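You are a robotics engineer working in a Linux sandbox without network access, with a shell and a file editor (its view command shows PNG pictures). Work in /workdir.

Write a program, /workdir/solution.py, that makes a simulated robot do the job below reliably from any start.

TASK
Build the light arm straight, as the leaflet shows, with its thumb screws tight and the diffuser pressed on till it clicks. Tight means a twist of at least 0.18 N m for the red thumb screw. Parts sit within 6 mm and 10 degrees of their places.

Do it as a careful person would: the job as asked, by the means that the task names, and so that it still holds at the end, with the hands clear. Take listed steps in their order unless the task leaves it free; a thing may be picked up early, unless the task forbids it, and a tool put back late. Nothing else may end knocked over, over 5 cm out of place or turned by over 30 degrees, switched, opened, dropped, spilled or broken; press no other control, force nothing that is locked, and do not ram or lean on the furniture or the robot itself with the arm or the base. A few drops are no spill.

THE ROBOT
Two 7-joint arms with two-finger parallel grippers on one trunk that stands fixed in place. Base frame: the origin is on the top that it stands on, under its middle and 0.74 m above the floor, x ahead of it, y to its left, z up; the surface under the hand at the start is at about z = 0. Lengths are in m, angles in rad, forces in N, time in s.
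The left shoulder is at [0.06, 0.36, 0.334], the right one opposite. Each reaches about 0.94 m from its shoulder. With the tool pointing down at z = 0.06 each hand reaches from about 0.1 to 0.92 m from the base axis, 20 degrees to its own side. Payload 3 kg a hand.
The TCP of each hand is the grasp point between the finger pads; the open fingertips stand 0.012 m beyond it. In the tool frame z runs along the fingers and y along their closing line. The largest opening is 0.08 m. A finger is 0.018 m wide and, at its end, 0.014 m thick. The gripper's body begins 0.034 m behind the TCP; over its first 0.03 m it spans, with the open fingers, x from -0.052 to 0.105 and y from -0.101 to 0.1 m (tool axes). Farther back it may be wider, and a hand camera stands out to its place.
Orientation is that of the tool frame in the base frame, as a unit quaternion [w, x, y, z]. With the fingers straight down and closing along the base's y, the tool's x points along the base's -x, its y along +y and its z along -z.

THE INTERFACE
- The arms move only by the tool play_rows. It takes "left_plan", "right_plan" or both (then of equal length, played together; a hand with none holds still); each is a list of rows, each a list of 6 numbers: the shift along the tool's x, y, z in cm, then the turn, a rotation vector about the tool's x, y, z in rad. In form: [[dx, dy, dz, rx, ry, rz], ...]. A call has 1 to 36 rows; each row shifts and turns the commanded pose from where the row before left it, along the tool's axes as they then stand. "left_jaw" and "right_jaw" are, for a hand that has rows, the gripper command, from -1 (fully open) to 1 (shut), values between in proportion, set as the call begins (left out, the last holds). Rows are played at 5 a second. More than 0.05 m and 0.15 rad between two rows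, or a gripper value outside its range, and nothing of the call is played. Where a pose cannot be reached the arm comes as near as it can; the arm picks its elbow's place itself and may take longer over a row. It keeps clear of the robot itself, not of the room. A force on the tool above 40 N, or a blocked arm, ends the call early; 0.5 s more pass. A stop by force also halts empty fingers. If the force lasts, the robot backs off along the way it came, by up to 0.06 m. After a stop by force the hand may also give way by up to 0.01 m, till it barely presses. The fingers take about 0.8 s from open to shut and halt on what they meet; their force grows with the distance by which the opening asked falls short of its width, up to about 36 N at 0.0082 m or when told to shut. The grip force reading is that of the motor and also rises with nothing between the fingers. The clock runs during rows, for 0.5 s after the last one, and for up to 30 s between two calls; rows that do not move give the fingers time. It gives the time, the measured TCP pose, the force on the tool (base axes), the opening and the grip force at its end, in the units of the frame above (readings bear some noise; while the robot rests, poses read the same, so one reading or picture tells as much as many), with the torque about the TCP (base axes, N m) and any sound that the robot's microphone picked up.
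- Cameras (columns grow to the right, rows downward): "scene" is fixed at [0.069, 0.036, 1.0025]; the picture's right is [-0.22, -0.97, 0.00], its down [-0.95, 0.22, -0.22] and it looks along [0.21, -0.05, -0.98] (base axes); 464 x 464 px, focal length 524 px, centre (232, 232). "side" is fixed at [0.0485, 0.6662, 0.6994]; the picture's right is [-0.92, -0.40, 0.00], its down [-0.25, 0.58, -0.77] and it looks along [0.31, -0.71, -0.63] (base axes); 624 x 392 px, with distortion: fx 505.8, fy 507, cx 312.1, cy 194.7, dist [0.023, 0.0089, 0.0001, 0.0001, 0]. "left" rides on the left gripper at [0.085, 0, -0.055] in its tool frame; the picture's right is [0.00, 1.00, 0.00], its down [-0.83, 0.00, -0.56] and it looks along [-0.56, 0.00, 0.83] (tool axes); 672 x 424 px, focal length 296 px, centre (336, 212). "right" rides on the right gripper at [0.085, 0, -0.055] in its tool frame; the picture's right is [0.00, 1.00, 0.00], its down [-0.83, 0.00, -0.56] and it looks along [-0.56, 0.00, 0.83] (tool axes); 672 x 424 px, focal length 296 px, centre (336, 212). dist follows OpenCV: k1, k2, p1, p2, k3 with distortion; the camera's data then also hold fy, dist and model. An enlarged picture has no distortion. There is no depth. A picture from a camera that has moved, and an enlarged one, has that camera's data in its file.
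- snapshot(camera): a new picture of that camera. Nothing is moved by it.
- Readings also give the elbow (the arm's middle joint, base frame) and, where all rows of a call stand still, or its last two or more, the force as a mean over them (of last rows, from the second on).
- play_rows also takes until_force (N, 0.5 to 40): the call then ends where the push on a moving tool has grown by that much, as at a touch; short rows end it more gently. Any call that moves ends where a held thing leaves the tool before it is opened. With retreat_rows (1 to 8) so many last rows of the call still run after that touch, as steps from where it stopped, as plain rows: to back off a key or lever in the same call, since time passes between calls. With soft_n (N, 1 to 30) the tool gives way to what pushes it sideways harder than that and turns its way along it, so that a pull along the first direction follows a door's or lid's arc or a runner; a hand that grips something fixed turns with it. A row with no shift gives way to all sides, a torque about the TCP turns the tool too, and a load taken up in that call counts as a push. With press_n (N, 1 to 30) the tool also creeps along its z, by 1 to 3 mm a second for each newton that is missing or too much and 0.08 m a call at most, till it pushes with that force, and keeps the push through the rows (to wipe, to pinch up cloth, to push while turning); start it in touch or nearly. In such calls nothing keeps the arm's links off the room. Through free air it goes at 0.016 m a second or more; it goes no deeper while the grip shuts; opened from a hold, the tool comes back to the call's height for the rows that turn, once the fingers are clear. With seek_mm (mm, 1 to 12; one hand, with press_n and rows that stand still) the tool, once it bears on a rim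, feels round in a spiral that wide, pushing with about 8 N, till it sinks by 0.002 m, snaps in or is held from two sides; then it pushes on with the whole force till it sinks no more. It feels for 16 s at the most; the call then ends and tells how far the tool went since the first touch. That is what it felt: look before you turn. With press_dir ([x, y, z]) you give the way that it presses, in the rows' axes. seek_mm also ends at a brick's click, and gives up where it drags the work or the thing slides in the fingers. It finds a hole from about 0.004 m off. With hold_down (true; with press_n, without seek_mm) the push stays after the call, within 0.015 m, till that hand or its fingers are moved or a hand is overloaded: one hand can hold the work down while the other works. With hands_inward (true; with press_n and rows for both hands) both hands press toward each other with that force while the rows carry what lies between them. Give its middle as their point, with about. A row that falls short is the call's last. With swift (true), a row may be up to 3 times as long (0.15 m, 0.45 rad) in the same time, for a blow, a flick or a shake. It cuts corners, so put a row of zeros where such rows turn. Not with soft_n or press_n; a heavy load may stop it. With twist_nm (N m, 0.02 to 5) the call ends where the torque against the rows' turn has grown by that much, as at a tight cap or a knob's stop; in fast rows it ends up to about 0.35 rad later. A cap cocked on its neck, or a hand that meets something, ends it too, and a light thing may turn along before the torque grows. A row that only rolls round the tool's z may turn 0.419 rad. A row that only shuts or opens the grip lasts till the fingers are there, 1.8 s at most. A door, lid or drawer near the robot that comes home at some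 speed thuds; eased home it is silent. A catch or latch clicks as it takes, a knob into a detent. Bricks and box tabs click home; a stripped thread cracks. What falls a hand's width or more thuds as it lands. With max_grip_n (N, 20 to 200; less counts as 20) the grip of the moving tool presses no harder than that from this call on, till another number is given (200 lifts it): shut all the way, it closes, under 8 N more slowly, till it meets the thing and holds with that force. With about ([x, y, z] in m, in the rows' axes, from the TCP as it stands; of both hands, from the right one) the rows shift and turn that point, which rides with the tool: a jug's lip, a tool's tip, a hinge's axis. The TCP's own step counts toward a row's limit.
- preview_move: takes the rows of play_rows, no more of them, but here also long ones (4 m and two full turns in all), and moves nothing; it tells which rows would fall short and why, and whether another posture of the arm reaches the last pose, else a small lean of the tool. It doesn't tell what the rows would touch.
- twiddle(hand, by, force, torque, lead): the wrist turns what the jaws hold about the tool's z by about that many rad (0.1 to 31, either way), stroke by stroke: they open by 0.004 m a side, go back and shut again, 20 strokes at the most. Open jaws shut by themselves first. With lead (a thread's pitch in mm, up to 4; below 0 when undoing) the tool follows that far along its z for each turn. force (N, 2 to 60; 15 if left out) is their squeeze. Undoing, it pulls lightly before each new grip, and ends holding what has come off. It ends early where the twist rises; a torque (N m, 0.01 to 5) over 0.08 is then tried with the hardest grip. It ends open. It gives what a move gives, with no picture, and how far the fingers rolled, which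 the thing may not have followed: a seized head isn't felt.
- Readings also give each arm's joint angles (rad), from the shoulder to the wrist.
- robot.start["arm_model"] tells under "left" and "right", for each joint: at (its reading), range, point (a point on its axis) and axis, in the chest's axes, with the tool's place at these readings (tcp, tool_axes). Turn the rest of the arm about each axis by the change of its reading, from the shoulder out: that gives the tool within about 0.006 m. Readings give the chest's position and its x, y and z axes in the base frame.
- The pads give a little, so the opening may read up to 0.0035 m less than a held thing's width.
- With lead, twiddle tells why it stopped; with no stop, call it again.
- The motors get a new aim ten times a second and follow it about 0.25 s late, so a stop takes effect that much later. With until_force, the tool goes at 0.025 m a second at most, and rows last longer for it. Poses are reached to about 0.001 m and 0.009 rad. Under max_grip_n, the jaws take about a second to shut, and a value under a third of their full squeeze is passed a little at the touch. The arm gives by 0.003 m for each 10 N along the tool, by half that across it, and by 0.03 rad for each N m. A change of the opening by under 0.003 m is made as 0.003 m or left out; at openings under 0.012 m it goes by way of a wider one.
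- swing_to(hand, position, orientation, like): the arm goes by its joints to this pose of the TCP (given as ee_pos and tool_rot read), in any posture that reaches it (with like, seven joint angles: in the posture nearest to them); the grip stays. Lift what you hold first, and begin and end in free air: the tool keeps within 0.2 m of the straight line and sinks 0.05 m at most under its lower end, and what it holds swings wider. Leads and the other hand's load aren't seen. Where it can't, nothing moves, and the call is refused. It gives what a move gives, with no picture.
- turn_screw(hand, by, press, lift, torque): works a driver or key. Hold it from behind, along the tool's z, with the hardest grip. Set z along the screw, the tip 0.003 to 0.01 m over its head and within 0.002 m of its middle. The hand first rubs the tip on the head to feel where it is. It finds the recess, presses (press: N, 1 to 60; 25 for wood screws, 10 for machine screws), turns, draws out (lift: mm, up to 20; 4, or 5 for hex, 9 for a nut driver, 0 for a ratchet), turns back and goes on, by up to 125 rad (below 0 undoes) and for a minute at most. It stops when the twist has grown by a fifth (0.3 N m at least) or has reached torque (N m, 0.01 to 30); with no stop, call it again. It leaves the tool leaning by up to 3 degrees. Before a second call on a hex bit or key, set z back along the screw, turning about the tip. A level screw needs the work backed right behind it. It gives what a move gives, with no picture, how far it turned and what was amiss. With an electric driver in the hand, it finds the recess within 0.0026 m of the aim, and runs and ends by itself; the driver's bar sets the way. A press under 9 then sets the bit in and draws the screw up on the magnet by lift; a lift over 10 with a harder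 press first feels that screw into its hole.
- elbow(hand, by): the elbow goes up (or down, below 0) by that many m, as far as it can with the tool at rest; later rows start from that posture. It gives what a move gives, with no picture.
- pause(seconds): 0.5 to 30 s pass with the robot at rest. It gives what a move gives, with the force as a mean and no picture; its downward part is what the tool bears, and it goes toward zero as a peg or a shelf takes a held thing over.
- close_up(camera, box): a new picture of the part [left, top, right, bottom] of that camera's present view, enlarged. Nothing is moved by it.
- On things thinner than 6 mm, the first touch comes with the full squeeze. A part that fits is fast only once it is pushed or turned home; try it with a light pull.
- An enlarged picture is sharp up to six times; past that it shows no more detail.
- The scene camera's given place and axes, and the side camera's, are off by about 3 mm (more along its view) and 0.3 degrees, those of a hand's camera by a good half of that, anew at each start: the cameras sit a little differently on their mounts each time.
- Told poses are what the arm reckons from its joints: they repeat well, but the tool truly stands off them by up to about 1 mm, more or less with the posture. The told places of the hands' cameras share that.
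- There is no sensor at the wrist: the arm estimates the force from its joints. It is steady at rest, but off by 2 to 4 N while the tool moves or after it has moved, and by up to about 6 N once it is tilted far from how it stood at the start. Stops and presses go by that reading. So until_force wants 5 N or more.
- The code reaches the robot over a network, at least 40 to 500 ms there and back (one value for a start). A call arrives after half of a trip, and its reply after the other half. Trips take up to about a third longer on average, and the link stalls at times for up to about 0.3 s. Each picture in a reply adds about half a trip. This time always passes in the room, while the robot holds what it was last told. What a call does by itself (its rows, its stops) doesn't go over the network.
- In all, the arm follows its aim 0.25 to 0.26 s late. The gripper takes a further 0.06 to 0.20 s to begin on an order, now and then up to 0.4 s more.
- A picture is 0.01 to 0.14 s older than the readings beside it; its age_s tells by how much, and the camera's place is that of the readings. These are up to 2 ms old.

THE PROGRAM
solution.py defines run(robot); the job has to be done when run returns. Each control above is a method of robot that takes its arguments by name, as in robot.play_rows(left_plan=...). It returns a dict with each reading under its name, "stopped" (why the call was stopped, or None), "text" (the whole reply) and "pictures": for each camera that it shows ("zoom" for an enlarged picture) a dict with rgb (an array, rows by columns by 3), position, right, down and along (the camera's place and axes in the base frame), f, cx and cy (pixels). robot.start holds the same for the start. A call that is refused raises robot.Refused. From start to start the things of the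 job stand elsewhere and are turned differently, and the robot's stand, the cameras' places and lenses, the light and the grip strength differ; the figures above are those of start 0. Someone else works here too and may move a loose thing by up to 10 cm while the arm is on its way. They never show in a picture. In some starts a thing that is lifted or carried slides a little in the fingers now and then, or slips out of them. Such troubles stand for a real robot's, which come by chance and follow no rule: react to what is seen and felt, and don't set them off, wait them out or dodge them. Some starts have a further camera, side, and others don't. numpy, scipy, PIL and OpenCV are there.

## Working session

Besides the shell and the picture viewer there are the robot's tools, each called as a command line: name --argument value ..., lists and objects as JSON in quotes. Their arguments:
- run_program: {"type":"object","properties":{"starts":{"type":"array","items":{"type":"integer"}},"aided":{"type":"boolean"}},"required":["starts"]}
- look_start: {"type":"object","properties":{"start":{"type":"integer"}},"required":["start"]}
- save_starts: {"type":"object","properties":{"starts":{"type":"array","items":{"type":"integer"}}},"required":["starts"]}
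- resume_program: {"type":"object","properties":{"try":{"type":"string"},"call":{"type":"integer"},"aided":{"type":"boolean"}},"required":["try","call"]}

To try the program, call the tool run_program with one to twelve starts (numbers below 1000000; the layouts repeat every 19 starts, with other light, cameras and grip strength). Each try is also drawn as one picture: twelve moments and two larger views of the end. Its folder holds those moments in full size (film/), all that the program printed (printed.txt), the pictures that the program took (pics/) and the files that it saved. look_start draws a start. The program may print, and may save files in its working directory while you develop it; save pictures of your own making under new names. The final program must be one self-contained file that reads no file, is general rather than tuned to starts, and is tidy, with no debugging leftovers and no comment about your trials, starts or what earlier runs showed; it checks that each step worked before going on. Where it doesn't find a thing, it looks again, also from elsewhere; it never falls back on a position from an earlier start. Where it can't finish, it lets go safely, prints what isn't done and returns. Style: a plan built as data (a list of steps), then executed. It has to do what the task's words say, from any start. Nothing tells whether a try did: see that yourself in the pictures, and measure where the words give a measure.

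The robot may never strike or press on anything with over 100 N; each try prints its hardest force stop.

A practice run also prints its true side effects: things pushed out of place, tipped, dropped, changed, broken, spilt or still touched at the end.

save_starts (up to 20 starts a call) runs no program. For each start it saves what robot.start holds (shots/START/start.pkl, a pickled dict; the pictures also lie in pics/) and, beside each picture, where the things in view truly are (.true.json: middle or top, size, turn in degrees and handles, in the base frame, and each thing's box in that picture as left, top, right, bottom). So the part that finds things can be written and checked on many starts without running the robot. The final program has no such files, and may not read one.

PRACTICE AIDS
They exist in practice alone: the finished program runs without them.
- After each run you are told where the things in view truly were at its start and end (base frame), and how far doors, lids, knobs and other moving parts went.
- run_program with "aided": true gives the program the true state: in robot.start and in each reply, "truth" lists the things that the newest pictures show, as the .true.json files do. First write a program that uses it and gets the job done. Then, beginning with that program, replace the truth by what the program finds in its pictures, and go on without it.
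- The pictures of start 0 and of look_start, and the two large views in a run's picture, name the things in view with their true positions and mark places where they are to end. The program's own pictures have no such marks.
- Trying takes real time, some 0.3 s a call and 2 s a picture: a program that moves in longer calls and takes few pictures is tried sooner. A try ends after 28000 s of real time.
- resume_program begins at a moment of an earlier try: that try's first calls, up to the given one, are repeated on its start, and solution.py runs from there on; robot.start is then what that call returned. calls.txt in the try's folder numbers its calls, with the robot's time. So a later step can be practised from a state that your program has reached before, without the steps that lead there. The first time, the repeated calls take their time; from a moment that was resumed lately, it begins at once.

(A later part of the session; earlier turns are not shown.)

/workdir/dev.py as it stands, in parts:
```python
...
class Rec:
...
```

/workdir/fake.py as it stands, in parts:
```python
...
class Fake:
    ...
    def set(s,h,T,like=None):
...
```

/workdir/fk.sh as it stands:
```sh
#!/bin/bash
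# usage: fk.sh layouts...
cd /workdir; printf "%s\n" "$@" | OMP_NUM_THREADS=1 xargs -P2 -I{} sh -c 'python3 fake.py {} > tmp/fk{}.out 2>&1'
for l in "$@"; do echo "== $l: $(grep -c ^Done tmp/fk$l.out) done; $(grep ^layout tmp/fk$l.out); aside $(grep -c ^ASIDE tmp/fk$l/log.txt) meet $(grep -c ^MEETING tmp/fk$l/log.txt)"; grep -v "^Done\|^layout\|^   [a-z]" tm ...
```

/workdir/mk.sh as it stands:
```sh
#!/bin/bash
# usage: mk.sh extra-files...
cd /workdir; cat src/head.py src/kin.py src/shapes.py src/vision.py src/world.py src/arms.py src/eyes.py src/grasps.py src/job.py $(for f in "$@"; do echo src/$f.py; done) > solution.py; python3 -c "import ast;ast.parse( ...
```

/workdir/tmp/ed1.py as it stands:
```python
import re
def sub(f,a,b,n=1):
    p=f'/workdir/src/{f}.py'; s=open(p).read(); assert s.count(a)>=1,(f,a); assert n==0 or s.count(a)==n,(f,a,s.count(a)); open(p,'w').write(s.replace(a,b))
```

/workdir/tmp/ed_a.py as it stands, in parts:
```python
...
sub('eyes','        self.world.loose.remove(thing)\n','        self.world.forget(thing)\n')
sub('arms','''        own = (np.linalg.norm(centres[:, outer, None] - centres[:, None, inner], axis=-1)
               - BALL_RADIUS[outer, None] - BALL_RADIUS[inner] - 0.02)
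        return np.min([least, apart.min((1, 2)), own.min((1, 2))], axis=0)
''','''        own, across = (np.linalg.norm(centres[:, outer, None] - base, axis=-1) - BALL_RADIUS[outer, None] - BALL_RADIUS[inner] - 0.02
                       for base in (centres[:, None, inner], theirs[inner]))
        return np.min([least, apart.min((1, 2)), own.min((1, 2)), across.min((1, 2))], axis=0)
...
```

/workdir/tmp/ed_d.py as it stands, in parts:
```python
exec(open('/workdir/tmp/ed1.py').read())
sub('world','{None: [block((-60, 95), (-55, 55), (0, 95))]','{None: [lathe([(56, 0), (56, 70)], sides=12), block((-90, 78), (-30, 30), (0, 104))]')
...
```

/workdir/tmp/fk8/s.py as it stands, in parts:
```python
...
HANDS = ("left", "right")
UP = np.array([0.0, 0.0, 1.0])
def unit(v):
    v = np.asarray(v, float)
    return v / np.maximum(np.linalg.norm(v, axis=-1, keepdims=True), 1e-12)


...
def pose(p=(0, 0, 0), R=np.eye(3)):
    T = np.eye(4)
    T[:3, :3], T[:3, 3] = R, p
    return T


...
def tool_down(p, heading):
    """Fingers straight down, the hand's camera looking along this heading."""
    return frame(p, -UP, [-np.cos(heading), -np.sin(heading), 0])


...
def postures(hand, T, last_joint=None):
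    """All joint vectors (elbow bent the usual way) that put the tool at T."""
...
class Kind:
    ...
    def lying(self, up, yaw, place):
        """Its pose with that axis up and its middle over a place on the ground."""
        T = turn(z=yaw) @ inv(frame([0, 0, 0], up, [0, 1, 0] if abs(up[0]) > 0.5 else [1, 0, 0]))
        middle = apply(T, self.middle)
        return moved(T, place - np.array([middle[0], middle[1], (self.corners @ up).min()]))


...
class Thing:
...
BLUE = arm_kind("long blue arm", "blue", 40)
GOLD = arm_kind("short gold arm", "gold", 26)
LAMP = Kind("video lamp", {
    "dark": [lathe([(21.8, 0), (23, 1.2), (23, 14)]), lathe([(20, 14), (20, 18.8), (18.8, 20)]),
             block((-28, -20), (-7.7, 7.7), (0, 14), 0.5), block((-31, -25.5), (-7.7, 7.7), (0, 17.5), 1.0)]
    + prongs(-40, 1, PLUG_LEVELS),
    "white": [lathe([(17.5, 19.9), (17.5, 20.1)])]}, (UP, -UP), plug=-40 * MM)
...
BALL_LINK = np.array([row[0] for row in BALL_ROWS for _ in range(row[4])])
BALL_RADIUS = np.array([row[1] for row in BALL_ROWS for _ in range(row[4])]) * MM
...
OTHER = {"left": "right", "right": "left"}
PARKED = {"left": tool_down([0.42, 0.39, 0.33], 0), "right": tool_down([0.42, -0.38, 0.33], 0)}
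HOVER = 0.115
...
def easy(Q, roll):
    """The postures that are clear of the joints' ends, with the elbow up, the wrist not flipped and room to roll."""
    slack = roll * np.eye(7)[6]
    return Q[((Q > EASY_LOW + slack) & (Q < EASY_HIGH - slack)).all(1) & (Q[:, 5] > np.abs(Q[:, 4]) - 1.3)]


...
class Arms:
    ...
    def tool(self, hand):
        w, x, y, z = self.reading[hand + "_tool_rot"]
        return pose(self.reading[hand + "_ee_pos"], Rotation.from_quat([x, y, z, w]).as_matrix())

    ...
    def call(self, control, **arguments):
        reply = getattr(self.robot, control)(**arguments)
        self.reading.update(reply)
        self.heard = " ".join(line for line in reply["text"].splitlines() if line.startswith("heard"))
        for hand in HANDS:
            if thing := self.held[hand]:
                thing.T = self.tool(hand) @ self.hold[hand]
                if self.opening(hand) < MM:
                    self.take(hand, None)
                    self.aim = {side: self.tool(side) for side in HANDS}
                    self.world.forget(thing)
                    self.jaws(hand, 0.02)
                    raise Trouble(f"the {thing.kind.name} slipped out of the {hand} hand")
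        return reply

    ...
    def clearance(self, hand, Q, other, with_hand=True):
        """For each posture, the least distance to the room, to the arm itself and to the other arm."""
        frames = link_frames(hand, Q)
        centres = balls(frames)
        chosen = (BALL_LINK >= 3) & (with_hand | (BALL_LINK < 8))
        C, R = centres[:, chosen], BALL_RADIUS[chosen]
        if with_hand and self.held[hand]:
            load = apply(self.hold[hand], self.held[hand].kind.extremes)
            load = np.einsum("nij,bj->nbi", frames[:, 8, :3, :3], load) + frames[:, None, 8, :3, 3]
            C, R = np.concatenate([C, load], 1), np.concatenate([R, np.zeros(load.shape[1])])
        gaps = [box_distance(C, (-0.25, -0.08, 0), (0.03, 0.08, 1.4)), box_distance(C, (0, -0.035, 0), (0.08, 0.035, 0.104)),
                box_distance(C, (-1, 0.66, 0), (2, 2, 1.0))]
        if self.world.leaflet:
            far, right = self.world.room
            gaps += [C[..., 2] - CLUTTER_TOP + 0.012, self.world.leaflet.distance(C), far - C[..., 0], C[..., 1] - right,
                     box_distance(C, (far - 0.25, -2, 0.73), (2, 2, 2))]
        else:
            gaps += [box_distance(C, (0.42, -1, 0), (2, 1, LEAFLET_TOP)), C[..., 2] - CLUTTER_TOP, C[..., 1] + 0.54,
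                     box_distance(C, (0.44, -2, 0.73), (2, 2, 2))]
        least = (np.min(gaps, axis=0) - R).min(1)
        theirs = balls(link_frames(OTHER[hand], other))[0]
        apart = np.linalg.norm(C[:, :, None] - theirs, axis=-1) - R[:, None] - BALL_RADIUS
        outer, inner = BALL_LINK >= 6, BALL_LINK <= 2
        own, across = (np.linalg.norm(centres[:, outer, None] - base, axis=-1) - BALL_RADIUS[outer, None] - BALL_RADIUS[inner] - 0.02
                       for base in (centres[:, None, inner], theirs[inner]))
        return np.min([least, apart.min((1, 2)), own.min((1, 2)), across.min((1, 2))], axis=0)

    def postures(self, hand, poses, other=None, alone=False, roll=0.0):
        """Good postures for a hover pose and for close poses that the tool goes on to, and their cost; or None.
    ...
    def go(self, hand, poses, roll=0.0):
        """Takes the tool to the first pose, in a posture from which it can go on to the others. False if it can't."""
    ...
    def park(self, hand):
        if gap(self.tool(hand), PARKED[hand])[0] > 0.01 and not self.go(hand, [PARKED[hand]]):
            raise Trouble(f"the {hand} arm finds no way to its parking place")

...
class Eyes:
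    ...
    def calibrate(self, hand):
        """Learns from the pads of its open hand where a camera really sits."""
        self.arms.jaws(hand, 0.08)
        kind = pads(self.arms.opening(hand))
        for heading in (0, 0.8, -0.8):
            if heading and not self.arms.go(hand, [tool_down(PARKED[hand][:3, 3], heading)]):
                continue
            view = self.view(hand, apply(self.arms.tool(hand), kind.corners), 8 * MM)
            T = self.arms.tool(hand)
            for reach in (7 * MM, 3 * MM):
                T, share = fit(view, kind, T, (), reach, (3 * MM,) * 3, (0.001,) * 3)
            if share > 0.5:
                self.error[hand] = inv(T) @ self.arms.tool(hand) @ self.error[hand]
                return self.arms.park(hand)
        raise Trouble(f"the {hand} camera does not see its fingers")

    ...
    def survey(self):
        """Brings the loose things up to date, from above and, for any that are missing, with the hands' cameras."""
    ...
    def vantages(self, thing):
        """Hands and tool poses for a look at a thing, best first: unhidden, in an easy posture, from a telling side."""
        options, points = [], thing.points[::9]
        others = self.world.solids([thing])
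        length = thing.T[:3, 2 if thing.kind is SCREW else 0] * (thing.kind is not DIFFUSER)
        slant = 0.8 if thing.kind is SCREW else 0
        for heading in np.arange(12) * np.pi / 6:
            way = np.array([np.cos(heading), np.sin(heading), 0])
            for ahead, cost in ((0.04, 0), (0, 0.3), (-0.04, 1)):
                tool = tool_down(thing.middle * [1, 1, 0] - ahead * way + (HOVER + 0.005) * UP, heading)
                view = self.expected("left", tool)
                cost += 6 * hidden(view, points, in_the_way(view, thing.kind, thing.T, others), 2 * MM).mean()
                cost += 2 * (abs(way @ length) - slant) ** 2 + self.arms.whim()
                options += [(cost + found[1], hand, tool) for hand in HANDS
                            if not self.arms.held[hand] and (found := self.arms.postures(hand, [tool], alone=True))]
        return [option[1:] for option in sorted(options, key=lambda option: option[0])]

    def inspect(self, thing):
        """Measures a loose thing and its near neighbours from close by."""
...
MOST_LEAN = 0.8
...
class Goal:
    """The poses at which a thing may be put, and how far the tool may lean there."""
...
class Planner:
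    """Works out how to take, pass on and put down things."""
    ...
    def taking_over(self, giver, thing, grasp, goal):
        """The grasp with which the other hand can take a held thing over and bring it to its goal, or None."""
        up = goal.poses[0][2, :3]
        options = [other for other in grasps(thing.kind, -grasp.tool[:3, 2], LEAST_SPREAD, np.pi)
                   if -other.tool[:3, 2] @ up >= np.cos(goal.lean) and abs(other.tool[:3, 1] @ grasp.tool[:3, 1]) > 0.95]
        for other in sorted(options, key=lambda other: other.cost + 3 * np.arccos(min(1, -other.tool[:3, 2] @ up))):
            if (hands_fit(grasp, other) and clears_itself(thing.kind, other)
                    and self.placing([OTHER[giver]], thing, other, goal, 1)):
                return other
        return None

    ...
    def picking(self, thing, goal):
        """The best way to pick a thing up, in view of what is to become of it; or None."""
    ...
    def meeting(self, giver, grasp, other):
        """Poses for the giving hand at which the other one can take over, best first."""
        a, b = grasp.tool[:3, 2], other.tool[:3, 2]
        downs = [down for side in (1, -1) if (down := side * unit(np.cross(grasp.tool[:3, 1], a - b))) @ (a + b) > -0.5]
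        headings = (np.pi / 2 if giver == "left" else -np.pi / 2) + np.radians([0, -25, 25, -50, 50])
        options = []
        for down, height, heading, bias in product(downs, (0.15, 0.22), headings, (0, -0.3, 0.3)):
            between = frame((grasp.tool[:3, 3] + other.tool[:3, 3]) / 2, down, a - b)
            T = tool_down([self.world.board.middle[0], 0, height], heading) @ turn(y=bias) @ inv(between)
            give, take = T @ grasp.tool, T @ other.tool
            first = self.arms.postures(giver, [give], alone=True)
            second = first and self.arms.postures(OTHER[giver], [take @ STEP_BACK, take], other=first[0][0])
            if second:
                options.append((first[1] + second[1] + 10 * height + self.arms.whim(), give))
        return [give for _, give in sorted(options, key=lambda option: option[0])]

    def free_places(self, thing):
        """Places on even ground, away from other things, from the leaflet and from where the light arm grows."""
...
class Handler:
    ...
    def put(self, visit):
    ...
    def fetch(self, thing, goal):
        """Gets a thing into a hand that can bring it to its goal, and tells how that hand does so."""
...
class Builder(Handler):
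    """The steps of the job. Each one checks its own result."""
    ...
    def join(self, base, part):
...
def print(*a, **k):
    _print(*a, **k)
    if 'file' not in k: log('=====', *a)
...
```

```bash
cd /workdir && cat > tmp/ed_f.py <<'EOF'
exec(open('/workdir/tmp/ed1.py').read())
sub('arms','''        own, across = (np.linalg.norm(centres[:, outer, None] - base, axis=-1) - BALL_RADIUS[outer, None] - BALL_RADIUS[inner] - 0.02
                       for base in (centres[:, None, inner], theirs[inner]))
''','''        own = (np.linalg.norm(centres[:, outer, None] - centres[:, None, inner], axis=-1)
               - BALL_RADIUS[outer, None] - BALL_RADIUS[inner] - 0.02)
        across = (np.linalg.norm(centres[:, BALL_LINK == 8, None] - theirs[inner], axis=-1)
                  - BALL_RADIUS[BALL_LINK == 8, None] - BALL_RADIUS[inner] - 0.01)
''')
EOF
python3 tmp/ed_f.py; cat > tmp/t10.py <<'EOF'
import sys; exec(open('/workdir/dev.py').read())
x0,y0,z0=map(float,sys.argv[1:4]); PARKED['right']=tool_down([x0,-y0,z0],0); PARKED['left']=tool_down([x0,y0,z0],0)
r=Rec('015_start27',47); w=r.world; A=r.arms; w.loose=[]
if len(sys.argv)>4:
    for h in HANDS: A.parked[h]=min(easy(postures(h,PARKED[h],np.arange(-1,1,0.003)),0),key=lambda q:abs(q[0]-float(sys.argv[4])))
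print(sys.argv[1:],A.parked['right'], A.clearance('right',A.parked['right'][None],A.parked['left']))
print('     ',''.join('%6.2f'%x for x in np.arange(0.11,0.45,0.03)))
for y in np.arange(-0.16,-0.45,-0.04):
    row=''
    for x in np.arange(0.11,0.45,0.03):
        n={h:sum(bool(A.postures(h,[tool_down([x,y,0.115],a),tool_down([x,y,0.015],a)],alone=True)) for a in np.arange(12)*np.pi/6) for h in HANDS}
        row+=' %2d/%-2d'%(n['left'],n['right'])
    print('%5.2f'%y,row)
EOF
export OMP_NUM_THREADS=1; (python3 tmp/t10.py 0.42 0.38 0.33;  python3 tmp/t10.py 0.55 0.40 0.38 0.8) > tmp/o1 & (python3 tmp/t10.py 0.55 0.40 0.38; python3 tmp/t10.py 0.55 0.40 0.38 -0.8) > tmp/o2; wait; cat tmp/o1 tmp/o2
```

```text
['0.42', '0.38', '0.33'] [-0.0383 -0.5848 -0.016   2.6405 -0.01    1.0858 -0.047 ] [0.1158]
        0.11  0.14  0.17  0.20  0.23  0.26  0.29  0.32  0.35  0.38  0.41  0.44
-0.16   7/0  10/0  11/0  11/0  11/0  12/0  12/0  12/0  12/11 12/10 12/12 12/12
-0.20   0/0   0/0   6/0  11/0  11/0  11/0  12/0  12/0  12/0  11/11 12/10 12/12
-0.24   0/0   0/0   0/0   6/0   9/0  11/0  12/0  12/0  12/0   0/11  0/11  0/11
-0.28   0/0   0/0   0/0   2/0   6/0  11/0  12/0  12/0   0/0   0/0   0/11  0/11
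-0.32   0/0   0/0   0/0   0/0   4/0   8/0   0/0   0/0   0/0   0/0   0/11  0/10
-0.36   0/0   0/0   0/0   0/0   0/0   0/0   0/0   0/0   0/0   0/0   0/12  0/10
-0.40   0/0   0/0   0/0   0/0   0/0   0/0   0/0   0/0   0/0   0/0   0/11  0/10
-0.44   0/0   0/0   0/0   0/0   0/0   0/0   0/0   0/0   0/0   0/0   0/11  0/11
['0.55', '0.40', '0.38', '0.8'] [ 0.7986 -0.2991 -0.8059  2.1651 -0.2305  1.1961  0.101 ] [0.048]
        0.11  0.14  0.17  0.20  0.23  0.26  0.29  0.32  0.35  0.38  0.41  0.44
-0.16   7/0  10/0  11/0  11/0  11/0  12/0  12/0  12/0  12/11 12/10 12/12 12/12
-0.20   1/0   3/0   6/0  11/0  11/0  11/0  12/0  12/0  12/0  11/11 12/10 12/12
-0.24   0/0   0/0   2/0   6/0   9/0  11/0  12/0  12/0  12/0  11/11 11/11 12/11
-0.28   0/0   0/0   0/0   2/0   6/0  11/0  12/0  12/0  11/0  11/0  11/11 12/11
-0.32   0/0   0/0   0/0   0/0   3/0   8/0  12/0  11/0  11/0  11/0  11/11 12/10
-0.36   0/0   0/0   0/0   0/0   3/0   7/0  11/0  11/0  11/0  11/0   0/12  0/10
-0.40   0/0   0/0   0/0   0/0   0/0   6/0  10/0   0/0   0/0   0/0   0/11  0/10
-0.44   0/0   0/0   0/0   0/0   0/0   0/0   0/0   0/0   0/0   0/0   0/11  0/11
['0.55', '0.40', '0.38'] [-0.0538 -0.2011 -0.0259  2.1707 -0.0056  1.1719 -0.077 ] [0.048]
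        0.11  0.14  0.17  0.20  0.23  0.26  0.29  0.32  0.35  0.38  0.41  0.44
-0.16   7/0  10/0  11/0  11/0  11/0  12/0  12/0  12/0  12/11 12/10 12/12 12/12
-0.20   0/0   0/0   6/0  11/0  11/0  11/0  12/0  12/0  12/0  11/11 12/10 12/12
-0.24   0/0   0/0   0/0   6/0   9/0  11/0  12/0  12/0  12/0  11/11 11/11 12/11
-0.28   0/0   0/0   0/0   2/0   6/0  11/0  12/0  12/0  11/0  11/0  11/11 12/11
-0.32   0/0   0/0   0/0   0/0   4/0   8/0  12/0  11/0  11/0  11/0  11/11 12/10
-0.36   0/0   0/0   0/0   0/0   0/0   8/0  11/0  11/0  11/0  11/0   0/12  0/10
-0.40   0/0   0/0   0/0   0/0   0/0   6/0  11/0   0/0   0/0   0/0   0/11  0/10
-0.44   0/0   0/0   0/0   0/0   0/0   0/0   0/0   0/0   0/0   0/0   0/11  0/11
['0.55', '0.40', '0.38', '-0.8'] [-0.7987 -0.2592  0.663   2.1676  0.1711  1.1852 -0.217 ] [0.048]
        0.11  0.14  0.17  0.20  0.23  0.26  0.29  0.32  0.35  0.38  0.41  0.44
-0.16   7/0  10/0  11/0  11/0  11/0  12/0  12/0  12/0  12/11 12/10 12/12 12/12
-0.20   0/0   0/0   6/0  11/0  11/0  11/0  12/0  12/0  12/0  11/11 12/10 12/12
-0.24   0/0   0/0   0/0   0/0   9/0  11/0  12/0  12/0  12/0  11/11 11/11 12/11
-0.28   0/0   0/0   0/0   0/0   6/0  11/0  12/0  12/0  11/0  11/0  11/11 12/11
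-0.32   0/0   0/0   0/0   0/0   0/0   8/0  11/0  11/0  11/0  11/0  11/11 12/10
-0.36   0/0   0/0   0/0   0/0   0/0   0/0   2/0  10/0  11/0  11/0   0/12  0/10
-0.40   0/0   0/0   0/0   0/0   0/0   0/0   0/0   0/0   0/0   0/0   0/11  0/10
-0.44   0/0   0/0   0/0   0/0   0/0   0/0   0/0   0/0   0/0   0/0   0/11  0/11
```

```bash
cd /workdir && cat > tmp/ed_g.py <<'EOF'
exec(open('/workdir/tmp/ed1.py').read())
sub('arms','PARKED = {"left": tool_down([0.42, 0.39, 0.33], 0), "right": tool_down([0.42, -0.38, 0.33], 0)}','PARKED = {"left": tool_down([0.54, 0.39, 0.35], 0), "right": tool_down([0.54, -0.38, 0.35], 0)}')
sub('eyes','''            if heading and not self.arms.go(hand, [tool_down(PARKED[hand][:3, 3], heading)]):''','''            if not self.arms.go(hand, [tool_down(PARKED[hand][:3, 3] - [0.12, 0, 0.02], heading)]):''')
sub('eyes','for ahead, cost in ((0.04, 0), (0, 0.3), (-0.04, 1)):','for ahead, cost in ((0.04, 0), (0, 0.3), (0.08, 0.7), (-0.04, 1)):')
sub('job','''        for hand in HANDS:
            arms.park(hand)
        for hand in HANDS:
            self.eyes.calibrate(hand)
''','''        for hand in HANDS:
            self.eyes.calibrate(hand)
''')
sub('grasps','''                   if -other.tool[:3, 2] @ up >= np.cos(goal.lean) and abs(other.tool[:3, 1] @ grasp.tool[:3, 1]) > 0.95]
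''','''                   if -other.tool[:3, 2] @ up >= np.cos(goal.lean)
                   and (thing.kind.fork or abs(other.tool[:3, 1] @ grasp.tool[:3, 1]) > 0.95)]
''')
sub('grasps','''        downs = [down for side in (1, -1) if (down := side * unit(np.cross(grasp.tool[:3, 1], a - b))) @ (a + b) > -0.5]
''','''        downs = [unit(a + b)] if a @ b > -0.875 else [side * unit(np.cross(grasp.tool[:3, 1], a - b)) for side in (1, -1)]
''')
EOF
python3 tmp/ed_g.py; cat > tmp/t12.py <<'EOF'
exec(open('/workdir/dev.py').read())
r=Rec('015_start27',47); w=r.world; pl=Planner(r.arms,w); w.built=w.built[:1]
for K in (GOLD,BLUE):
  for up in K.ups[1:]:
    t=Thing(K,K.lying(up,0.7,np.array([0.28,0.02,0.008]))); w.loose=[t]
    goal=Goal([w.board.T@pose([0.025-K.plug+(0.08 if K is GOLD else 0),0,0])],MOST_LEAN)
    t0=time.time(); v=pl.picking(t,goal); t1=time.time()
    o=v and pl.taking_over(v.hand,t,v.grasp,goal); m=o and pl.meeting(v.hand,v.grasp,o)
    print(K.name,up,'%.1fs'%(t1-t0),v.hand,np.round(v.grasp.tool[:3,3]*1000),np.round(v.grasp.tool[:3,2],2),'->',o and (np.round(o.tool[:3,3]*1000),np.round(o.tool[:3,2],2)),m and len(m))
EOF
python3 tmp/t12.py
```

```text
short gold arm [0. 1. 0.] 53.5s right [10.  9.  9.] [-0.17 -0.98  0.  ] -> (array([-12.,   0.,  16.]), array([ 0.5 ,  0.  , -0.87])) 7
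short gold arm [ 0. -1.  0.] 52.6s right [10. -9.  9.] [-0.17  0.98  0.  ] -> (array([-12.,   0.,  16.]), array([ 0.5 ,  0.  , -0.87])) 6
short gold arm [-0. -0. -1.] 18.4s right [-7.  0.  3.] [-0.17  0.    0.98] -> (array([14.,  0., 19.]), array([-0.5 ,  0.  , -0.87])) 2
long blue arm [0. 1. 0.] 6.2s right [1. 7. 9.] [-0.17 -0.98  0.  ] -> (array([-25.,   0.,  17.]), array([ 0.34,  0.  , -0.94])) 4
long blue arm [ 0. -1.  0.] 6.2s right [ 1. -7.  9.] [-0.17  0.98  0.  ] -> (array([-25.,   0.,  17.]), array([ 0.34,  0.  , -0.94])) 8
long blue arm [-0. -0. -1.] 4.5s right [0. 0. 3.] [-0.  0.  1.] -> (array([-22.,   0.,  15.]), array([ 0.,  0., -1.])) 8
```

```bash
cd /workdir && cat > src/e12.py <<'EOF'


_slide = Builder.slide_in
_turned = set()
def _odd_slide(self, kind):
    if kind not in _turned:
        _turned.add(kind)
        self.eyes.survey()
        t = next(t for t in self.world.loose if t.kind is kind)
        self.eyes.inspect(t)
        up = np.array([0, 1.0, 0]) if kind is not LAMP else -UP
        places = self.planner.free_places(t)[:2]
        self.put(self.fetch(t, Goal([kind.lying(up, yaw, p) for p in places for yaw in np.arange(8) * np.pi / 4], MOST_LEAN)))
        t.inspected = False
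    _slide(self, kind)
PLAN = [(w, _odd_slide, *a) if f is _slide else (w, f, *a) for w, f, *a in PLAN]
EOF
./mk.sh debug e12; (H=6 ./fk.sh 12 16 17 11 18 10 8 4 > tmp/fkA.txt 2>&1 &)
```

```text
2156 solution.py
```

run_program --starts '[0,6]'

```text
start 0: the program ran to its end; ended at 1905 s after 807 calls; force stops 0; side effects: none; picture: runs/020_start0/film.png
truly, at the start (base frame, m): long blue arm middle [0.274, 0.22, 0.017], turned -30.0 degrees; short gold arm middle [0.283, -0.009, 0.017], turned 68.0 degrees; video lamp middle [0.238, 0.126, 0.018], turned 36.0 degrees; red thumb screw middle [0.42, 0.087, 0.021], turned 48.0 degrees; red thumb screw middle [0.509, -0.037, 0.013], turned -15.0 degrees; red thumb screw middle [0.263, -0.123, 0.021], turned -157.0 degrees; white diffuser middle [0.301, -0.199, 0.016], turned -71.0 degrees; light arm leaflet middle [0.628, 0.018, 0.133], turned -90.0 degrees; screw holder middle [0.433, -0.05, 0.019], turned -90.0 degrees; hand grip middle [0.365, 0.146, 0.019], turned -90.0 degrees
truly, at the end (base frame, m): long blue arm middle [0.365, 0.052, 0.017], turned -90.0 degrees; short gold arm middle [0.364, -0.014, 0.017], turned -90.0 degrees; video lamp middle [0.364, -0.067, 0.018], turned -90.0 degrees; red thumb screw middle [0.366, 0.092, 0.031], turned -109.0 degrees; red thumb screw middle [0.364, -0.04, 0.031], turned 105.0 degrees; red thumb screw middle [0.365, 0.012, 0.031], turned 109.0 degrees; white diffuser middle [0.364, -0.08, 0.03], turned 20.0 degrees; hand grip middle [0.366, 0.145, 0.019], turned -90.0 degrees
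Done: find the board and the hand grip
Trying to slide the long blue arm into the grip: the left hand did not get hold of the long blue arm
Done: slide the long blue arm into the grip
Done: stand the first thumb screw in its joint
Done: tighten the first thumb screw
Trying to slide the short gold arm into the blue one: the short gold arm has slid in the right hand
Done: slide the short gold arm into the blue one
Done: stand the second thumb screw in its joint
Done: tighten the second thumb screw
Done: slide the lamp into the gold arm
Done: stand the third thumb screw in its joint
Done: tighten the third thumb screw
Done: set the diffuser on the lamp
Done: press the diffuser on till it clicks

start 6: the program ran to its end; ended at 1700 s after 791 calls; force stops 1, the hardest at 40 N; side effects: none; picture: runs/020_start6/film.png
truly, at the start (base frame, m): long blue arm middle [0.283, 0.209, 0.017], turned 105.0 degrees; short gold arm middle [0.309, -0.013, 0.017], turned -66.0 degrees; video lamp middle [0.447, -0.159, 0.018], turned 136.0 degrees; red thumb screw middle [0.486, 0.022, 0.012], turned -153.0 degrees; red thumb screw middle [0.404, 0.11, 0.017], turned 149.0 degrees; red thumb screw middle [0.358, -0.18, 0.021], turned 108.0 degrees; white diffuser middle [0.308, -0.201, 0.014], turned -107.0 degrees; light arm leaflet middle [0.616, 0.062, 0.133], turned -88.0 degrees; screw holder middle [0.433, 0.0, 0.019], turned -90.0 degrees; hand grip middle [0.365, 0.196, 0.019], turned -90.0 degrees; light arm board middle [0.345, 0.08, 0.008], turned -90.0 degrees
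truly, at the end (base frame, m): long blue arm middle [0.365, 0.103, 0.017], turned -90.0 degrees; short gold arm middle [0.364, 0.037, 0.017], turned -91.0 degrees; video lamp middle [0.364, -0.017, 0.018], turned -90.0 degrees; red thumb screw middle [0.364, 0.011, 0.031], turned 10.0 degrees; red thumb screw middle [0.365, 0.143, 0.031], turned -60.0 degrees; red thumb screw middle [0.365, 0.063, 0.031], turned 49.0 degrees; white diffuser middle [0.364, -0.029, 0.03], turned 106.0 degrees; hand grip middle [0.365, 0.196, 0.019], turned -90.0 degrees; light arm leaflet middle [0.616, 0.062, 0.133], turned -88.0 degrees
Done: find the board and the hand grip
Trying to slide the long blue arm into the grip: the left hand met something
Done: slide the long blue arm into the grip
Done: stand the first thumb screw in its joint
Done: tighten the first thumb screw
Done: slide the short gold arm into the blue one
Done: stand the second thumb screw in its joint
Done: tighten the second thumb screw
Done: slide the lamp into the gold arm
Done: stand the third thumb screw in its joint
Done: tighten the third thumb screw
Done: set the diffuser on the lamp
Done: press the diffuser on till it clicks
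```

```bash
cd /workdir; cat tmp/fkA.txt; for s in 0 6; do echo == $s; grep -n "===== Trying" -B26 runs/020_start$s/log.txt | grep -v " pause \|>> stopped" | cut -c1-235; done
```

```text
== 12: 12 done; layout 12 sim 1034 s, cpu 89 s, 108 views; aside 2 meet 28
== 16: 12 done; layout 16 sim 1045 s, cpu 84 s, 108 views; aside 2 meet 21
== 17: 12 done; layout 17 sim 1022 s, cpu 79 s, 108 views; aside 2 meet 22
== 11: 12 done; layout 11 sim 1036 s, cpu 80 s, 108 views; aside 2 meet 25
== 18: 12 done; layout 18 sim 1068 s, cpu 69 s, 108 views; aside 2 meet 11
== 10: 12 done; layout 10 sim 976 s, cpu 70 s, 105 views; aside 1 meet 23
== 8: 12 done; layout 8 sim 981 s, cpu 80 s, 100 views; aside 1 meet 22
== 4: 12 done; layout 4 sim 1022 s, cpu 81 s, 108 views; aside 2 meet 22
== 0
171-  view 23 right f 344
172-HELD True long blue arm share 0.93 (1) [336.34   4.79 133.45] yaw -18.17 up [0.218 0.496 0.841] moved [-0.15 -1.08 -0.32] 0.2deg hold [17.82 -0.87 24.03] axis [ 0.338 -0.004 -0.941] [0.1s cpu]
173-FETCHED right tool [366.1   3.8  24.6] z [-0.01  0.34 -0.94] y [ 1.  0. -0.] lean 20 open 30 cost 1.19 | grasp [24.9  1.  16.6] z [-0.34 -0.   -0.94] w 15.8 [8.4s cpu]
174-   198.2 swing_to right {} -> [366.9   4.3 114.5] F[2.7, -2.7, 0.4] w 0.0153 gf 36 q[0.56 0.19 0.36 2.56 0.87 0.19 1.63] (3.9s)
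176-  view 24 right f 344
177-HELD True long blue arm share 0.92 (1) [365.49  28.47  97.67] yaw -89.82 up [ 0.005 -0.002  1.   ] moved [-0.38 -0.59 -0.49] 0.4deg hold [17.04 -1.26 24.27] axis [ 0.344 -0.003 -0.939] [0.1s cpu]
178-   201.3 play_rows right {'right_plan': 1} -> [366.7   4.2 115. ] F[1.4, -1.7, -0.5] w 0.0153 gf 36  (1.0s)
179-   206.7 play_rows right {'right_plan': 23, 'until_force': 8} -> [366.2   3.8  24. ] F[1.7, -1.9, 1.8] w 0.0153 gf 36  (4.8s)
180-   207.9 play_rows right {'right_plan': 1, 'right_jaw': 0.255} -> [366.1   3.9  23.9] F[0.6, -1.1, 1.3] w 0.0293 gf 0  (0.9s)
181-   210.3 play_rows right {'right_plan': 8} -> [366.1   3.1 114.9] F[1.4, -1.1, 0.3] w 0.0293 gf 0  (1.2s)
182-   213.5 swing_to right {} -> [ 539.8 -380.9  350.6] F[1.7, -1.3, 0.7] w 0.0293 gf 0 q[-0.03 -0.22 -0.01  2.26 -0.    1.09 -0.04] (1.6s)
183-   215.4 swing_to left {} -> [364.7  27.7 115.6] F[0.7, 1.3, 1.0] w 0.0310 gf 0 q[ 0.44  0.15  0.37  2.56 -0.13  0.44 -0.64] (1.0s)
184-   216.7 play_rows left {'left_plan': 1, 'left_jaw': 0.2649999999999999} -> [365.   28.  115.6] F[0.7, 1.4, 0.9] w 0.0310 gf 0  (0.5s)
186-  view 25 left f 702
187-REFIT True long blue arm share 0.95 (1) [368.05  28.19   7.57] yaw -89.60 up [-0.001  0.     1.   ] moved [ 3.19 -0.01 -0.43] 0.3deg [0.1s cpu]
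189-  view 26 left f 296
190-REFIT True hand grip share 0.86 (1) [366.04  92.95   8.19] yaw -89.77 up [0. 0. 1.] moved [ 1.23 -0.7   0.19] 0.0deg [0.1s cpu]
191-   221.2 play_rows left {'left_plan': 1} -> [368.3  28.  115.4] F[-0.1, 0.8, 0.7] w 0.0310 gf 0  (0.5s)
192-   225.5 play_rows left {'left_plan': 4, 'until_force': 10} -> [367.9  28.   28.6] F[-0.4, 1.0, 2.1] w 0.0310 gf 0  (2.5s)
193-   226.8 play_rows left {'left_plan': 1, 'left_jaw': 1.0, 'max_grip_n': 200} -> [367.8  27.9  28.7] F[-0.3, 1.0, 2.0] w 0.0000 gf 28  (1.0s)
194-   228.2 play_rows left {'left_plan': 1, 'left_jaw': 0.22499999999999998} -> [367.8  28.   28.6] F[-0.3, 1.1, 2.0] w 0.0310 gf 0  (0.9s)
195-   230.6 play_rows left {'left_plan': 8} -> [367.5  28.2 114.7] F[0.0, 0.7, -0.4] w 0.0310 gf 0  (1.6s)
196:===== Trying to slide the long blue arm into the grip: the left hand did not get hold of the long blue arm
--
559-MEETING right 7 spread 95 [-0.    0.9  -0.43] [0.1s cpu]
560-MEETING left 10 spread 96 [ 0.39 -0.33 -0.86] [0.1s cpu]
561-MEETING right 6 spread 95 [-0.69  0.58 -0.43] [0.1s cpu]
562-MEETING left 9 spread 96 [-0.   -0.52 -0.86] [0.1s cpu]
563-MEETING right 5 spread 95 [-0.    0.5  -0.86] [0.1s cpu]
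564-MEETING left 8 spread 90 [ 0.36 -0.3  -0.88] [0.1s cpu]
565-MEETING right 4 spread 90 [-0.68  0.57 -0.47] [0.1s cpu]
566-PICKING short gold arm goal: right tool [283.3  -1.1  23.1] z [-0.17 -0.   -0.98] y [ 0.01 -1.   -0.  ] lean 10 open 32 cost 0.70 | grasp [9.2 6.9 8.7] z [-0.17 -0.98  0.  ] w 17.5 [37.4s cpu]
567-   836.0 swing_to left {} -> [540.1 391.9 350.3] F[-0.2, 1.7, 0.8] w 0.0292 gf 0 q[ 0.03 -0.21 -0.09  2.26 -0.02  1.1  -0.05] (16.9s)
568-   840.2 swing_to right {} -> [283.4  -1.1 114.6] F[2.4, -0.2, -1.4] w 0.0310 gf 0 q[ 0.65  0.11  0.33  2.59  0.2   0.56 -2.35] (2.6s)
569-   841.4 play_rows right {'right_plan': 1, 'right_jaw': 0.21250000000000002} -> [283.3  -1.  114.8] F[2.4, -0.2, -1.5] w 0.0310 gf 0  (0.6s)
571-  view 76 right f 1006
572-REFIT True short gold arm share 0.89 (1) [270.41   8.73  16.08] yaw 0.15 up [ 0.004  1.    -0.005] moved [-3.61  1.19 -0.12] 0.4deg [0.1s cpu]
573-   844.4 play_rows right {'right_plan': 1} -> [279.5  -0.4 114.6] F[0.9, -0.1, -0.9] w 0.0310 gf 0  (0.9s)
574-   848.9 play_rows right {'right_plan': 4, 'until_force': 10} -> [279.8   0.3  22.9] F[2.8, -0.6, -0.5] w 0.0310 gf 0  (2.7s)
575-   850.2 play_rows right {'right_plan': 1, 'right_jaw': 1.0, 'max_grip_n': 200} -> [279.8   0.2  22.9] F[2.7, -0.6, -0.3] w 0.0169 gf 36  (1.2s)
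576-   852.6 play_rows right {'right_plan': 8} -> [278.9  -0.9 115. ] F[2.9, -1.4, -2.7] w 0.0169 gf 36  (3.4s)
578-  view 77 right f 719
579-HELD True short gold arm share 0.84 (1) [270.52   8.4  108.1 ] yaw 0.11 up [-0.     1.    -0.006] moved [0.72 0.44 0.19] 0.3deg hold [-7.2  -9.19  8.08] axis [0.    1.    0.001] [0.1s cpu]
580-MEETING right 7 spread 95 [-0.    0.9  -0.43] [0.1s cpu]
581-   859.0 swing_to right {} -> [338.3  -8.2 145.6] F[4.0, -0.8, -1.3] w 0.0169 gf 36 q[ 0.42  0.09  0.25  2.7   2.07  0.92 -1.76] (7.5s)
583-  view 78 right f 710
584-HELD True short gold arm share 0.87 (1) [347.87  -3.48 136.98] yaw -157.17 up [-0.365  0.499  0.786] moved [-1.12 -0.65 -1.06] 0.2deg hold [-5.6  -9.71  7.93] axis [-0.001  1.     0.002] [0.1s cpu]
585:===== Trying to slide the short gold arm into the blue one: the short gold arm has slid in the right hand
== 6
235-  view 31 right f 351
236-HELD True long blue arm share 0.92 (1) [337.54   4.87 133.24] yaw -18.86 up [0.222 0.487 0.844] moved [ 0.04 -0.08 -0.36] 0.1deg hold [17.6  -0.33 24.48] axis [ 0.341  0.001 -0.94 ] [0.1s cpu]
237-FETCHED right tool [365.4  53.3  25. ] z [-0.    0.34 -0.94] y [1. 0. 0.] lean 20 open 30 cost 1.00 | grasp [24.9  0.3 17. ] z [-0.34  0.   -0.94] w 15.7 [8.6s cpu]
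238-   248.9 swing_to right {} -> [365.4  53.2 115.1] F[-0.1, 0.3, 1.0] w 0.0152 gf 42 q[ 1.28  0.27 -0.28  2.43  1.06  0.3   1.59] (4.8s)
240-  view 32 right f 352
241-HELD True long blue arm share 0.94 (1) [364.67  77.8   97.82] yaw -89.78 up [-0.004  0.001  1.   ] moved [-0.22 -0.34 -0.2 ] 0.1deg hold [17.23 -0.54 24.56] axis [ 0.338  0.    -0.941] [0.1s cpu]
242-   251.2 play_rows right {'right_plan': 1} -> [365.3  53.2 115. ] F[-0.2, 0.3, 1.1] w 0.0152 gf 43  (1.2s)
243-   256.4 play_rows right {'right_plan': 23, 'until_force': 8} -> [366.   54.5  26.5] F[-0.3, -0.9, 4.2] w 0.0152 gf 43  (7.0s)
244-   257.9 play_rows right {'right_plan': 1, 'right_jaw': 0.25750000000000006} -> [365.9  54.4  26.4] F[1.0, 0.5, -1.2] w 0.0293 gf 0  (1.6s)
245-   260.1 play_rows right {'right_plan': 8} -> [365.1  54.3 115. ] F[0.7, 1.2, -0.9] w 0.0293 gf 0  (1.6s)
246-   263.3 swing_to right {} -> [ 540.  -380.2  350. ] F[-1.3, -1.1, -1.7] w 0.0293 gf 0 q[-0.06 -0.22  0.01  2.26  0.    1.09 -0.04] (2.2s)
247-   265.9 swing_to left {} -> [365.4  78.7 114.8] F[0.8, -0.2, 1.2] w 0.0308 gf 0 q[ 0.26  0.07  0.47  2.68 -0.09  0.39 -0.76] (1.6s)
248-   266.8 play_rows left {'left_plan': 1, 'left_jaw': 0.2649999999999999} -> [365.5  79.7 114.6] F[0.4, -0.4, 1.0] w 0.0308 gf 0  (0.5s)
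250-  view 33 left f 701
251-REFIT True long blue arm share 0.95 (1) [366.91  79.31   7.81] yaw -89.85 up [-0.001  0.     1.   ] moved [ 1.45  0.1  -0.19] 0.2deg [0.1s cpu]
253-  view 34 left f 296
254-REFIT True hand grip share 0.84 (1) [366.33 143.54   8.29] yaw -89.76 up [0. 0. 1.] moved [1.28 0.42 0.28] 0.1deg [0.1s cpu]
255-   270.4 play_rows left {'left_plan': 1} -> [367.   79.5 115. ] F[0.4, -0.1, 1.0] w 0.0308 gf 0  (0.5s)
256-   274.7 play_rows left {'left_plan': 4, 'until_force': 10} -> [367.2  79.6  32.2] F[-0.1, -0.3, 3.2] w 0.0308 gf 0  (3.4s)
258-         stopped: stopped in row 4 (left hand): the force on the tool changed by as much as was asked; the commanded pose now lies on the row's line, as far along as the tool got
259-   276.8 play_rows left {'left_plan': 7} -> [367.3  80.1 114.4] F[0.0, -0.2, 0.1] w 0.0308 gf 0  (1.6s)
260:===== Trying to slide the long blue arm into the grip: the left hand met something
```

```bash
cd /workdir && sed -n 196,222p runs/020_start0/log.txt | grep "blue" | cut -c1-220; sed -n 260,290p runs/020_start6/log.txt | grep "blue" | cut -c1-220; grep -n "40 N" -B3 runs/020_start6/log.txt | cut -c1-220; sed -n 585,640p runs/020_start0/log.txt | grep -v "pause\|^MEET" | cut -c1-200 | head -40
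```

```text
===== Trying to slide the long blue arm into the grip: the left hand did not get hold of the long blue arm
     identify long blue arm 0.81 [327.45 -33.89   7.94] yaw -85.64 up [-0.  0.  1.]
SURVEYED thumb [420.  87.  19.]; thumb [508. -36.  13.]; blue [327. -34.  17.]; gold [283.  -9.  20.]; lamp [237. 124.  18.]; thumb [ 263. -123.   20.]; diffuser [ 302. -199.   21.] [3.0s cpu]
INSPECT long blue arm [327.45 -33.89   7.94] yaw -85.64 up [-0.  0.  1.]
     identify long blue arm 0.99 [327.55 -33.33   8.29] yaw -85.51 up [-0. -0.  1.]
PICKING long blue arm goal: left tool [327.6 -33.3  23. ] z [-0.  0. -1.] y [ 1.    0.08 -0.  ] lean 0 open 29 cost 0.76 | grasp [ 0.   0.  14.8] z [ 0.  0. -1.] w 15.4 [0.6s cpu]
===== Trying to slide the long blue arm into the grip: the left hand met something
     identify long blue arm 0.88 [353.63  24.32  10.31] yaw -88.80 up [-0.052  0.174  0.983]
SURVEYED thumb [254.  74.  24.]; thumb [485.  20.  15.]; blue [352.  24.  19.]; gold [310. -13.  18.]; thumb [ 359. -181.   18.]; lamp [ 447. -159.   19.]; diffuser [ 309. -202.   13.] [3.3s cpu]
INSPECT long blue arm [353.63  24.32  10.31] yaw -88.80 up [-0.052  0.174  0.983]
     identify long blue arm 0.99 [352.04  23.68   7.96] yaw -89.22 up [-0.    -0.001  1.   ]
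PICKING long blue arm goal: left tool [352.1  23.7  22.7] z [-0.  0. -1.] y [ 1.    0.01 -0.  ] lean 0 open 29 cost 0.77 | grasp [ 0.   0.  14.8] z [ 0.  0. -1.] w 15.4 [0.5s cpu]
1026-HELD True red thumb screw share 0.86 (1) [253.64  17.47  97.42] yaw 45.47 up [ 0.833 -0.553 -0.002] moved [ 0.51  0.55 -0.89] 3.3deg hold [ 1.07  6.7  17.63] axis [ 0.041  0.999 -0.017] [0.1s cpu]
1027-  1376.1 play_rows right {'right_plan': 1} -> [258.4  15.  114.7] F[-0.5, -0.3, -0.3] w 0.0106 gf 43  (1.4s)
1028-  1380.8 play_rows right {'right_plan': 20, 'until_force': 8} -> [259.9  14.1  39.7] F[-0.1, -1.1, -0.6] w 0.0106 gf 43  (6.7s)
1029:         >> stopped in row 20 (right hand): the force on the tool passed its limit at 40 N (the readings are from after the stop); the commanded pose is now the measured one
1030:         stopped: stopped in row 20 (right hand): the force on the tool passed its limit at 40 N (the readings are from after the stop); the commanded pose is now the measured one
===== Trying to slide the short gold arm into the blue one: the short gold arm has slid in the right hand
SURVEY
   865.0 swing_to right {} -> [ 540.6 -380.1  350.1] F[0.8, -0.2, -2.1] w 0.0169 gf 36 q[-0.12 -0.21  0.07  2.26  0.02  1.09 -0.05] (7.4s)
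  view 79 scene f 852
     identify red thumb screw 0.94 [502.38 -57.41  12.83] yaw -170.59 up [ 1.    -0.024 -0.011]
     identify video lamp 0.87 [246.95 132.     8.13] yaw 36.36 up [0.    0.009 1.   ]
  view 80 scene f 829
     identify red thumb screw 0.88 [ 271.45 -143.85   20.59] yaw -159.07 up [ 0.882 -0.471  0.019]
     identify white diffuser 0.98 [ 300.49 -197.42   13.65] yaw 4.44 up [-0.185  0.164  0.969]
SURVEYED gold [ 546. -381.  342.]; thumb [508. -36.  13.]; lamp [237. 125.  18.]; thumb [ 263. -123.   20.]; diffuser [ 302. -199.   22.] [1.1s cpu]
  view 81 right f 704
HELD True short gold arm share 0.90 (1) [ 546.24 -388.58  342.26] yaw 179.67 up [ 0.174  0.985 -0.003] moved [0.18 0.83 0.28] 0.2deg hold [-5.76 -8.88  7.62] axis [-0.003  1.     0.005] [0.1s cpu]
ASIDE right tool [277.   44.9  22.5] z [-0.17 -0.   -0.98] y [ 0. -1.  0.] lean 10 open 31 cost 0.82 | grasp [7.  6.5 8.8] z [-0.17 -0.98  0.  ] w 17.4 [0.6s cpu]
   876.2 swing_to right {} -> [276.7  45.5 114.6] F[0.5, -0.3, -3.7] w 0.0169 gf 36 q[ 0.7   0.2   0.35  2.47  0.14  0.58 -2.23] (7.9s)
  view 82 right f 706
HELD True short gold arm share 0.85 (1) [268.78  55.08 108.2 ] yaw 0.09 up [0.002 1.    0.002] moved [-1.19  0.89  0.08] 0.1deg hold [-6.96 -9.77  7.73] axis [-0.002  1.     0.006] [0.1s cpu]
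   879.2 play_rows right {'right_plan': 1} -> [277.9  44.2 114.5] F[2.2, 0.4, -1.3] w 0.0169 gf 36  (1.5s)
   884.8 play_rows right {'right_plan': 24, 'until_force': 8} -> [278.8  44.4  23. ] F[2.3, -1.4, 0.9] w 0.0169 gf 36  (8.3s)
   886.2 play_rows right {'right_plan': 1, 'right_jaw': 0.21500000000000008} -> [278.7  44.4  21.8] F[3.4, -1.1, 1.1] w 0.0310 gf 0  (2.0s)
   888.6 play_rows right {'right_plan': 8} -> [278.3  44.2 115.6] F[0.9, -1.0, -1.8] w 0.0310 gf 0  (2.0s)
INSPECT short gold arm [270.59  54.1   16.5 ] yaw 0.08 up [ 0.004  1.    -0.   ]
   892.2 swing_to right {} -> [270.4   5.6 119.4] F[2.7, -1.3, 0.1] w 0.0310 gf 0 q[ 0.82  0.06  0.22  2.66 -0.03  0.42 -0.5 ] (2.9s)
  view 83 right f 1352
     identify short gold arm 0.88 [270.87  54.02  15.58] yaw 0.17 up [0.    1.    0.001]
INSPECTED [1.2s cpu]
PICKING short gold arm goal: right tool [261.7  45.2  22.5] z [ 0.17 -0.   -0.98] y [ 0. -1.  0.] lean 10 open 32 cost 1.02 | grasp [-9.2  6.9  8.7] z [ 0.17 -0.98  0.  ] w 17.5 [35.0s cpu]
   926.3 swing_to right {} -> [261.9  45.2 115. ] F[2.0, -0.8, -0.9] w 0.0310 gf 0 q[ 0.7   0.15  0.38  2.58 -0.57  0.4  -1.54] (17.7s)
   927.6 play_rows right {'right_plan': 1, 'right_jaw': 0.21250000000000002} -> [261.9  45.2 114.9] F[0.7, -1.2, -1.0] w 0.0310 gf 0  (0.7s)
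  view 84 right f 982
REFIT True short gold arm share 0.87 (1) [269.15  53.78  15.39] yaw 0.23 up [ 0.008  1.    -0.001] moved [-1.72 -0.23 -0.2 ] 0.5deg [0.1s cpu]
   930.5 play_rows right {'right_plan': 1} -> [260.1  45.3 114.9] F[-0.9, -3.0, -1.0] w 0.0310 gf 0  (0.8s)
   935.0 play_rows right {'right_plan': 4, 'until_force': 10} -> [260.   44.6  22.1] F[1.5, -1.8, -0.4] w 0.0310 gf 0  (3.1s)
   936.4 play_rows right {'right_plan': 1, 'right_jaw': 1.0, 'max_grip_n': 200} -> [259.9  44.5  22.1] F[1.5, -1.7, -0.3] w 0.0169 gf 36  (1.6s)
   938.8 play_rows right {'right_plan': 8} -> [259.3  44.4 115.1] F[1.4, -3.1, -1.6] w 0.0169 gf 36  (3.7s)
  view 85 right f 509
HELD True short gold arm share 0.89 (1) [269.44  53.93 108.52] yaw -0.06 up [ 0.006  1.    -0.005] moved [0.55 0.65 0.37] 0.3deg hold [ 8.5  -9.4   8.11] axis [-0.002  1.     0.001] [0.1s cpu]
```

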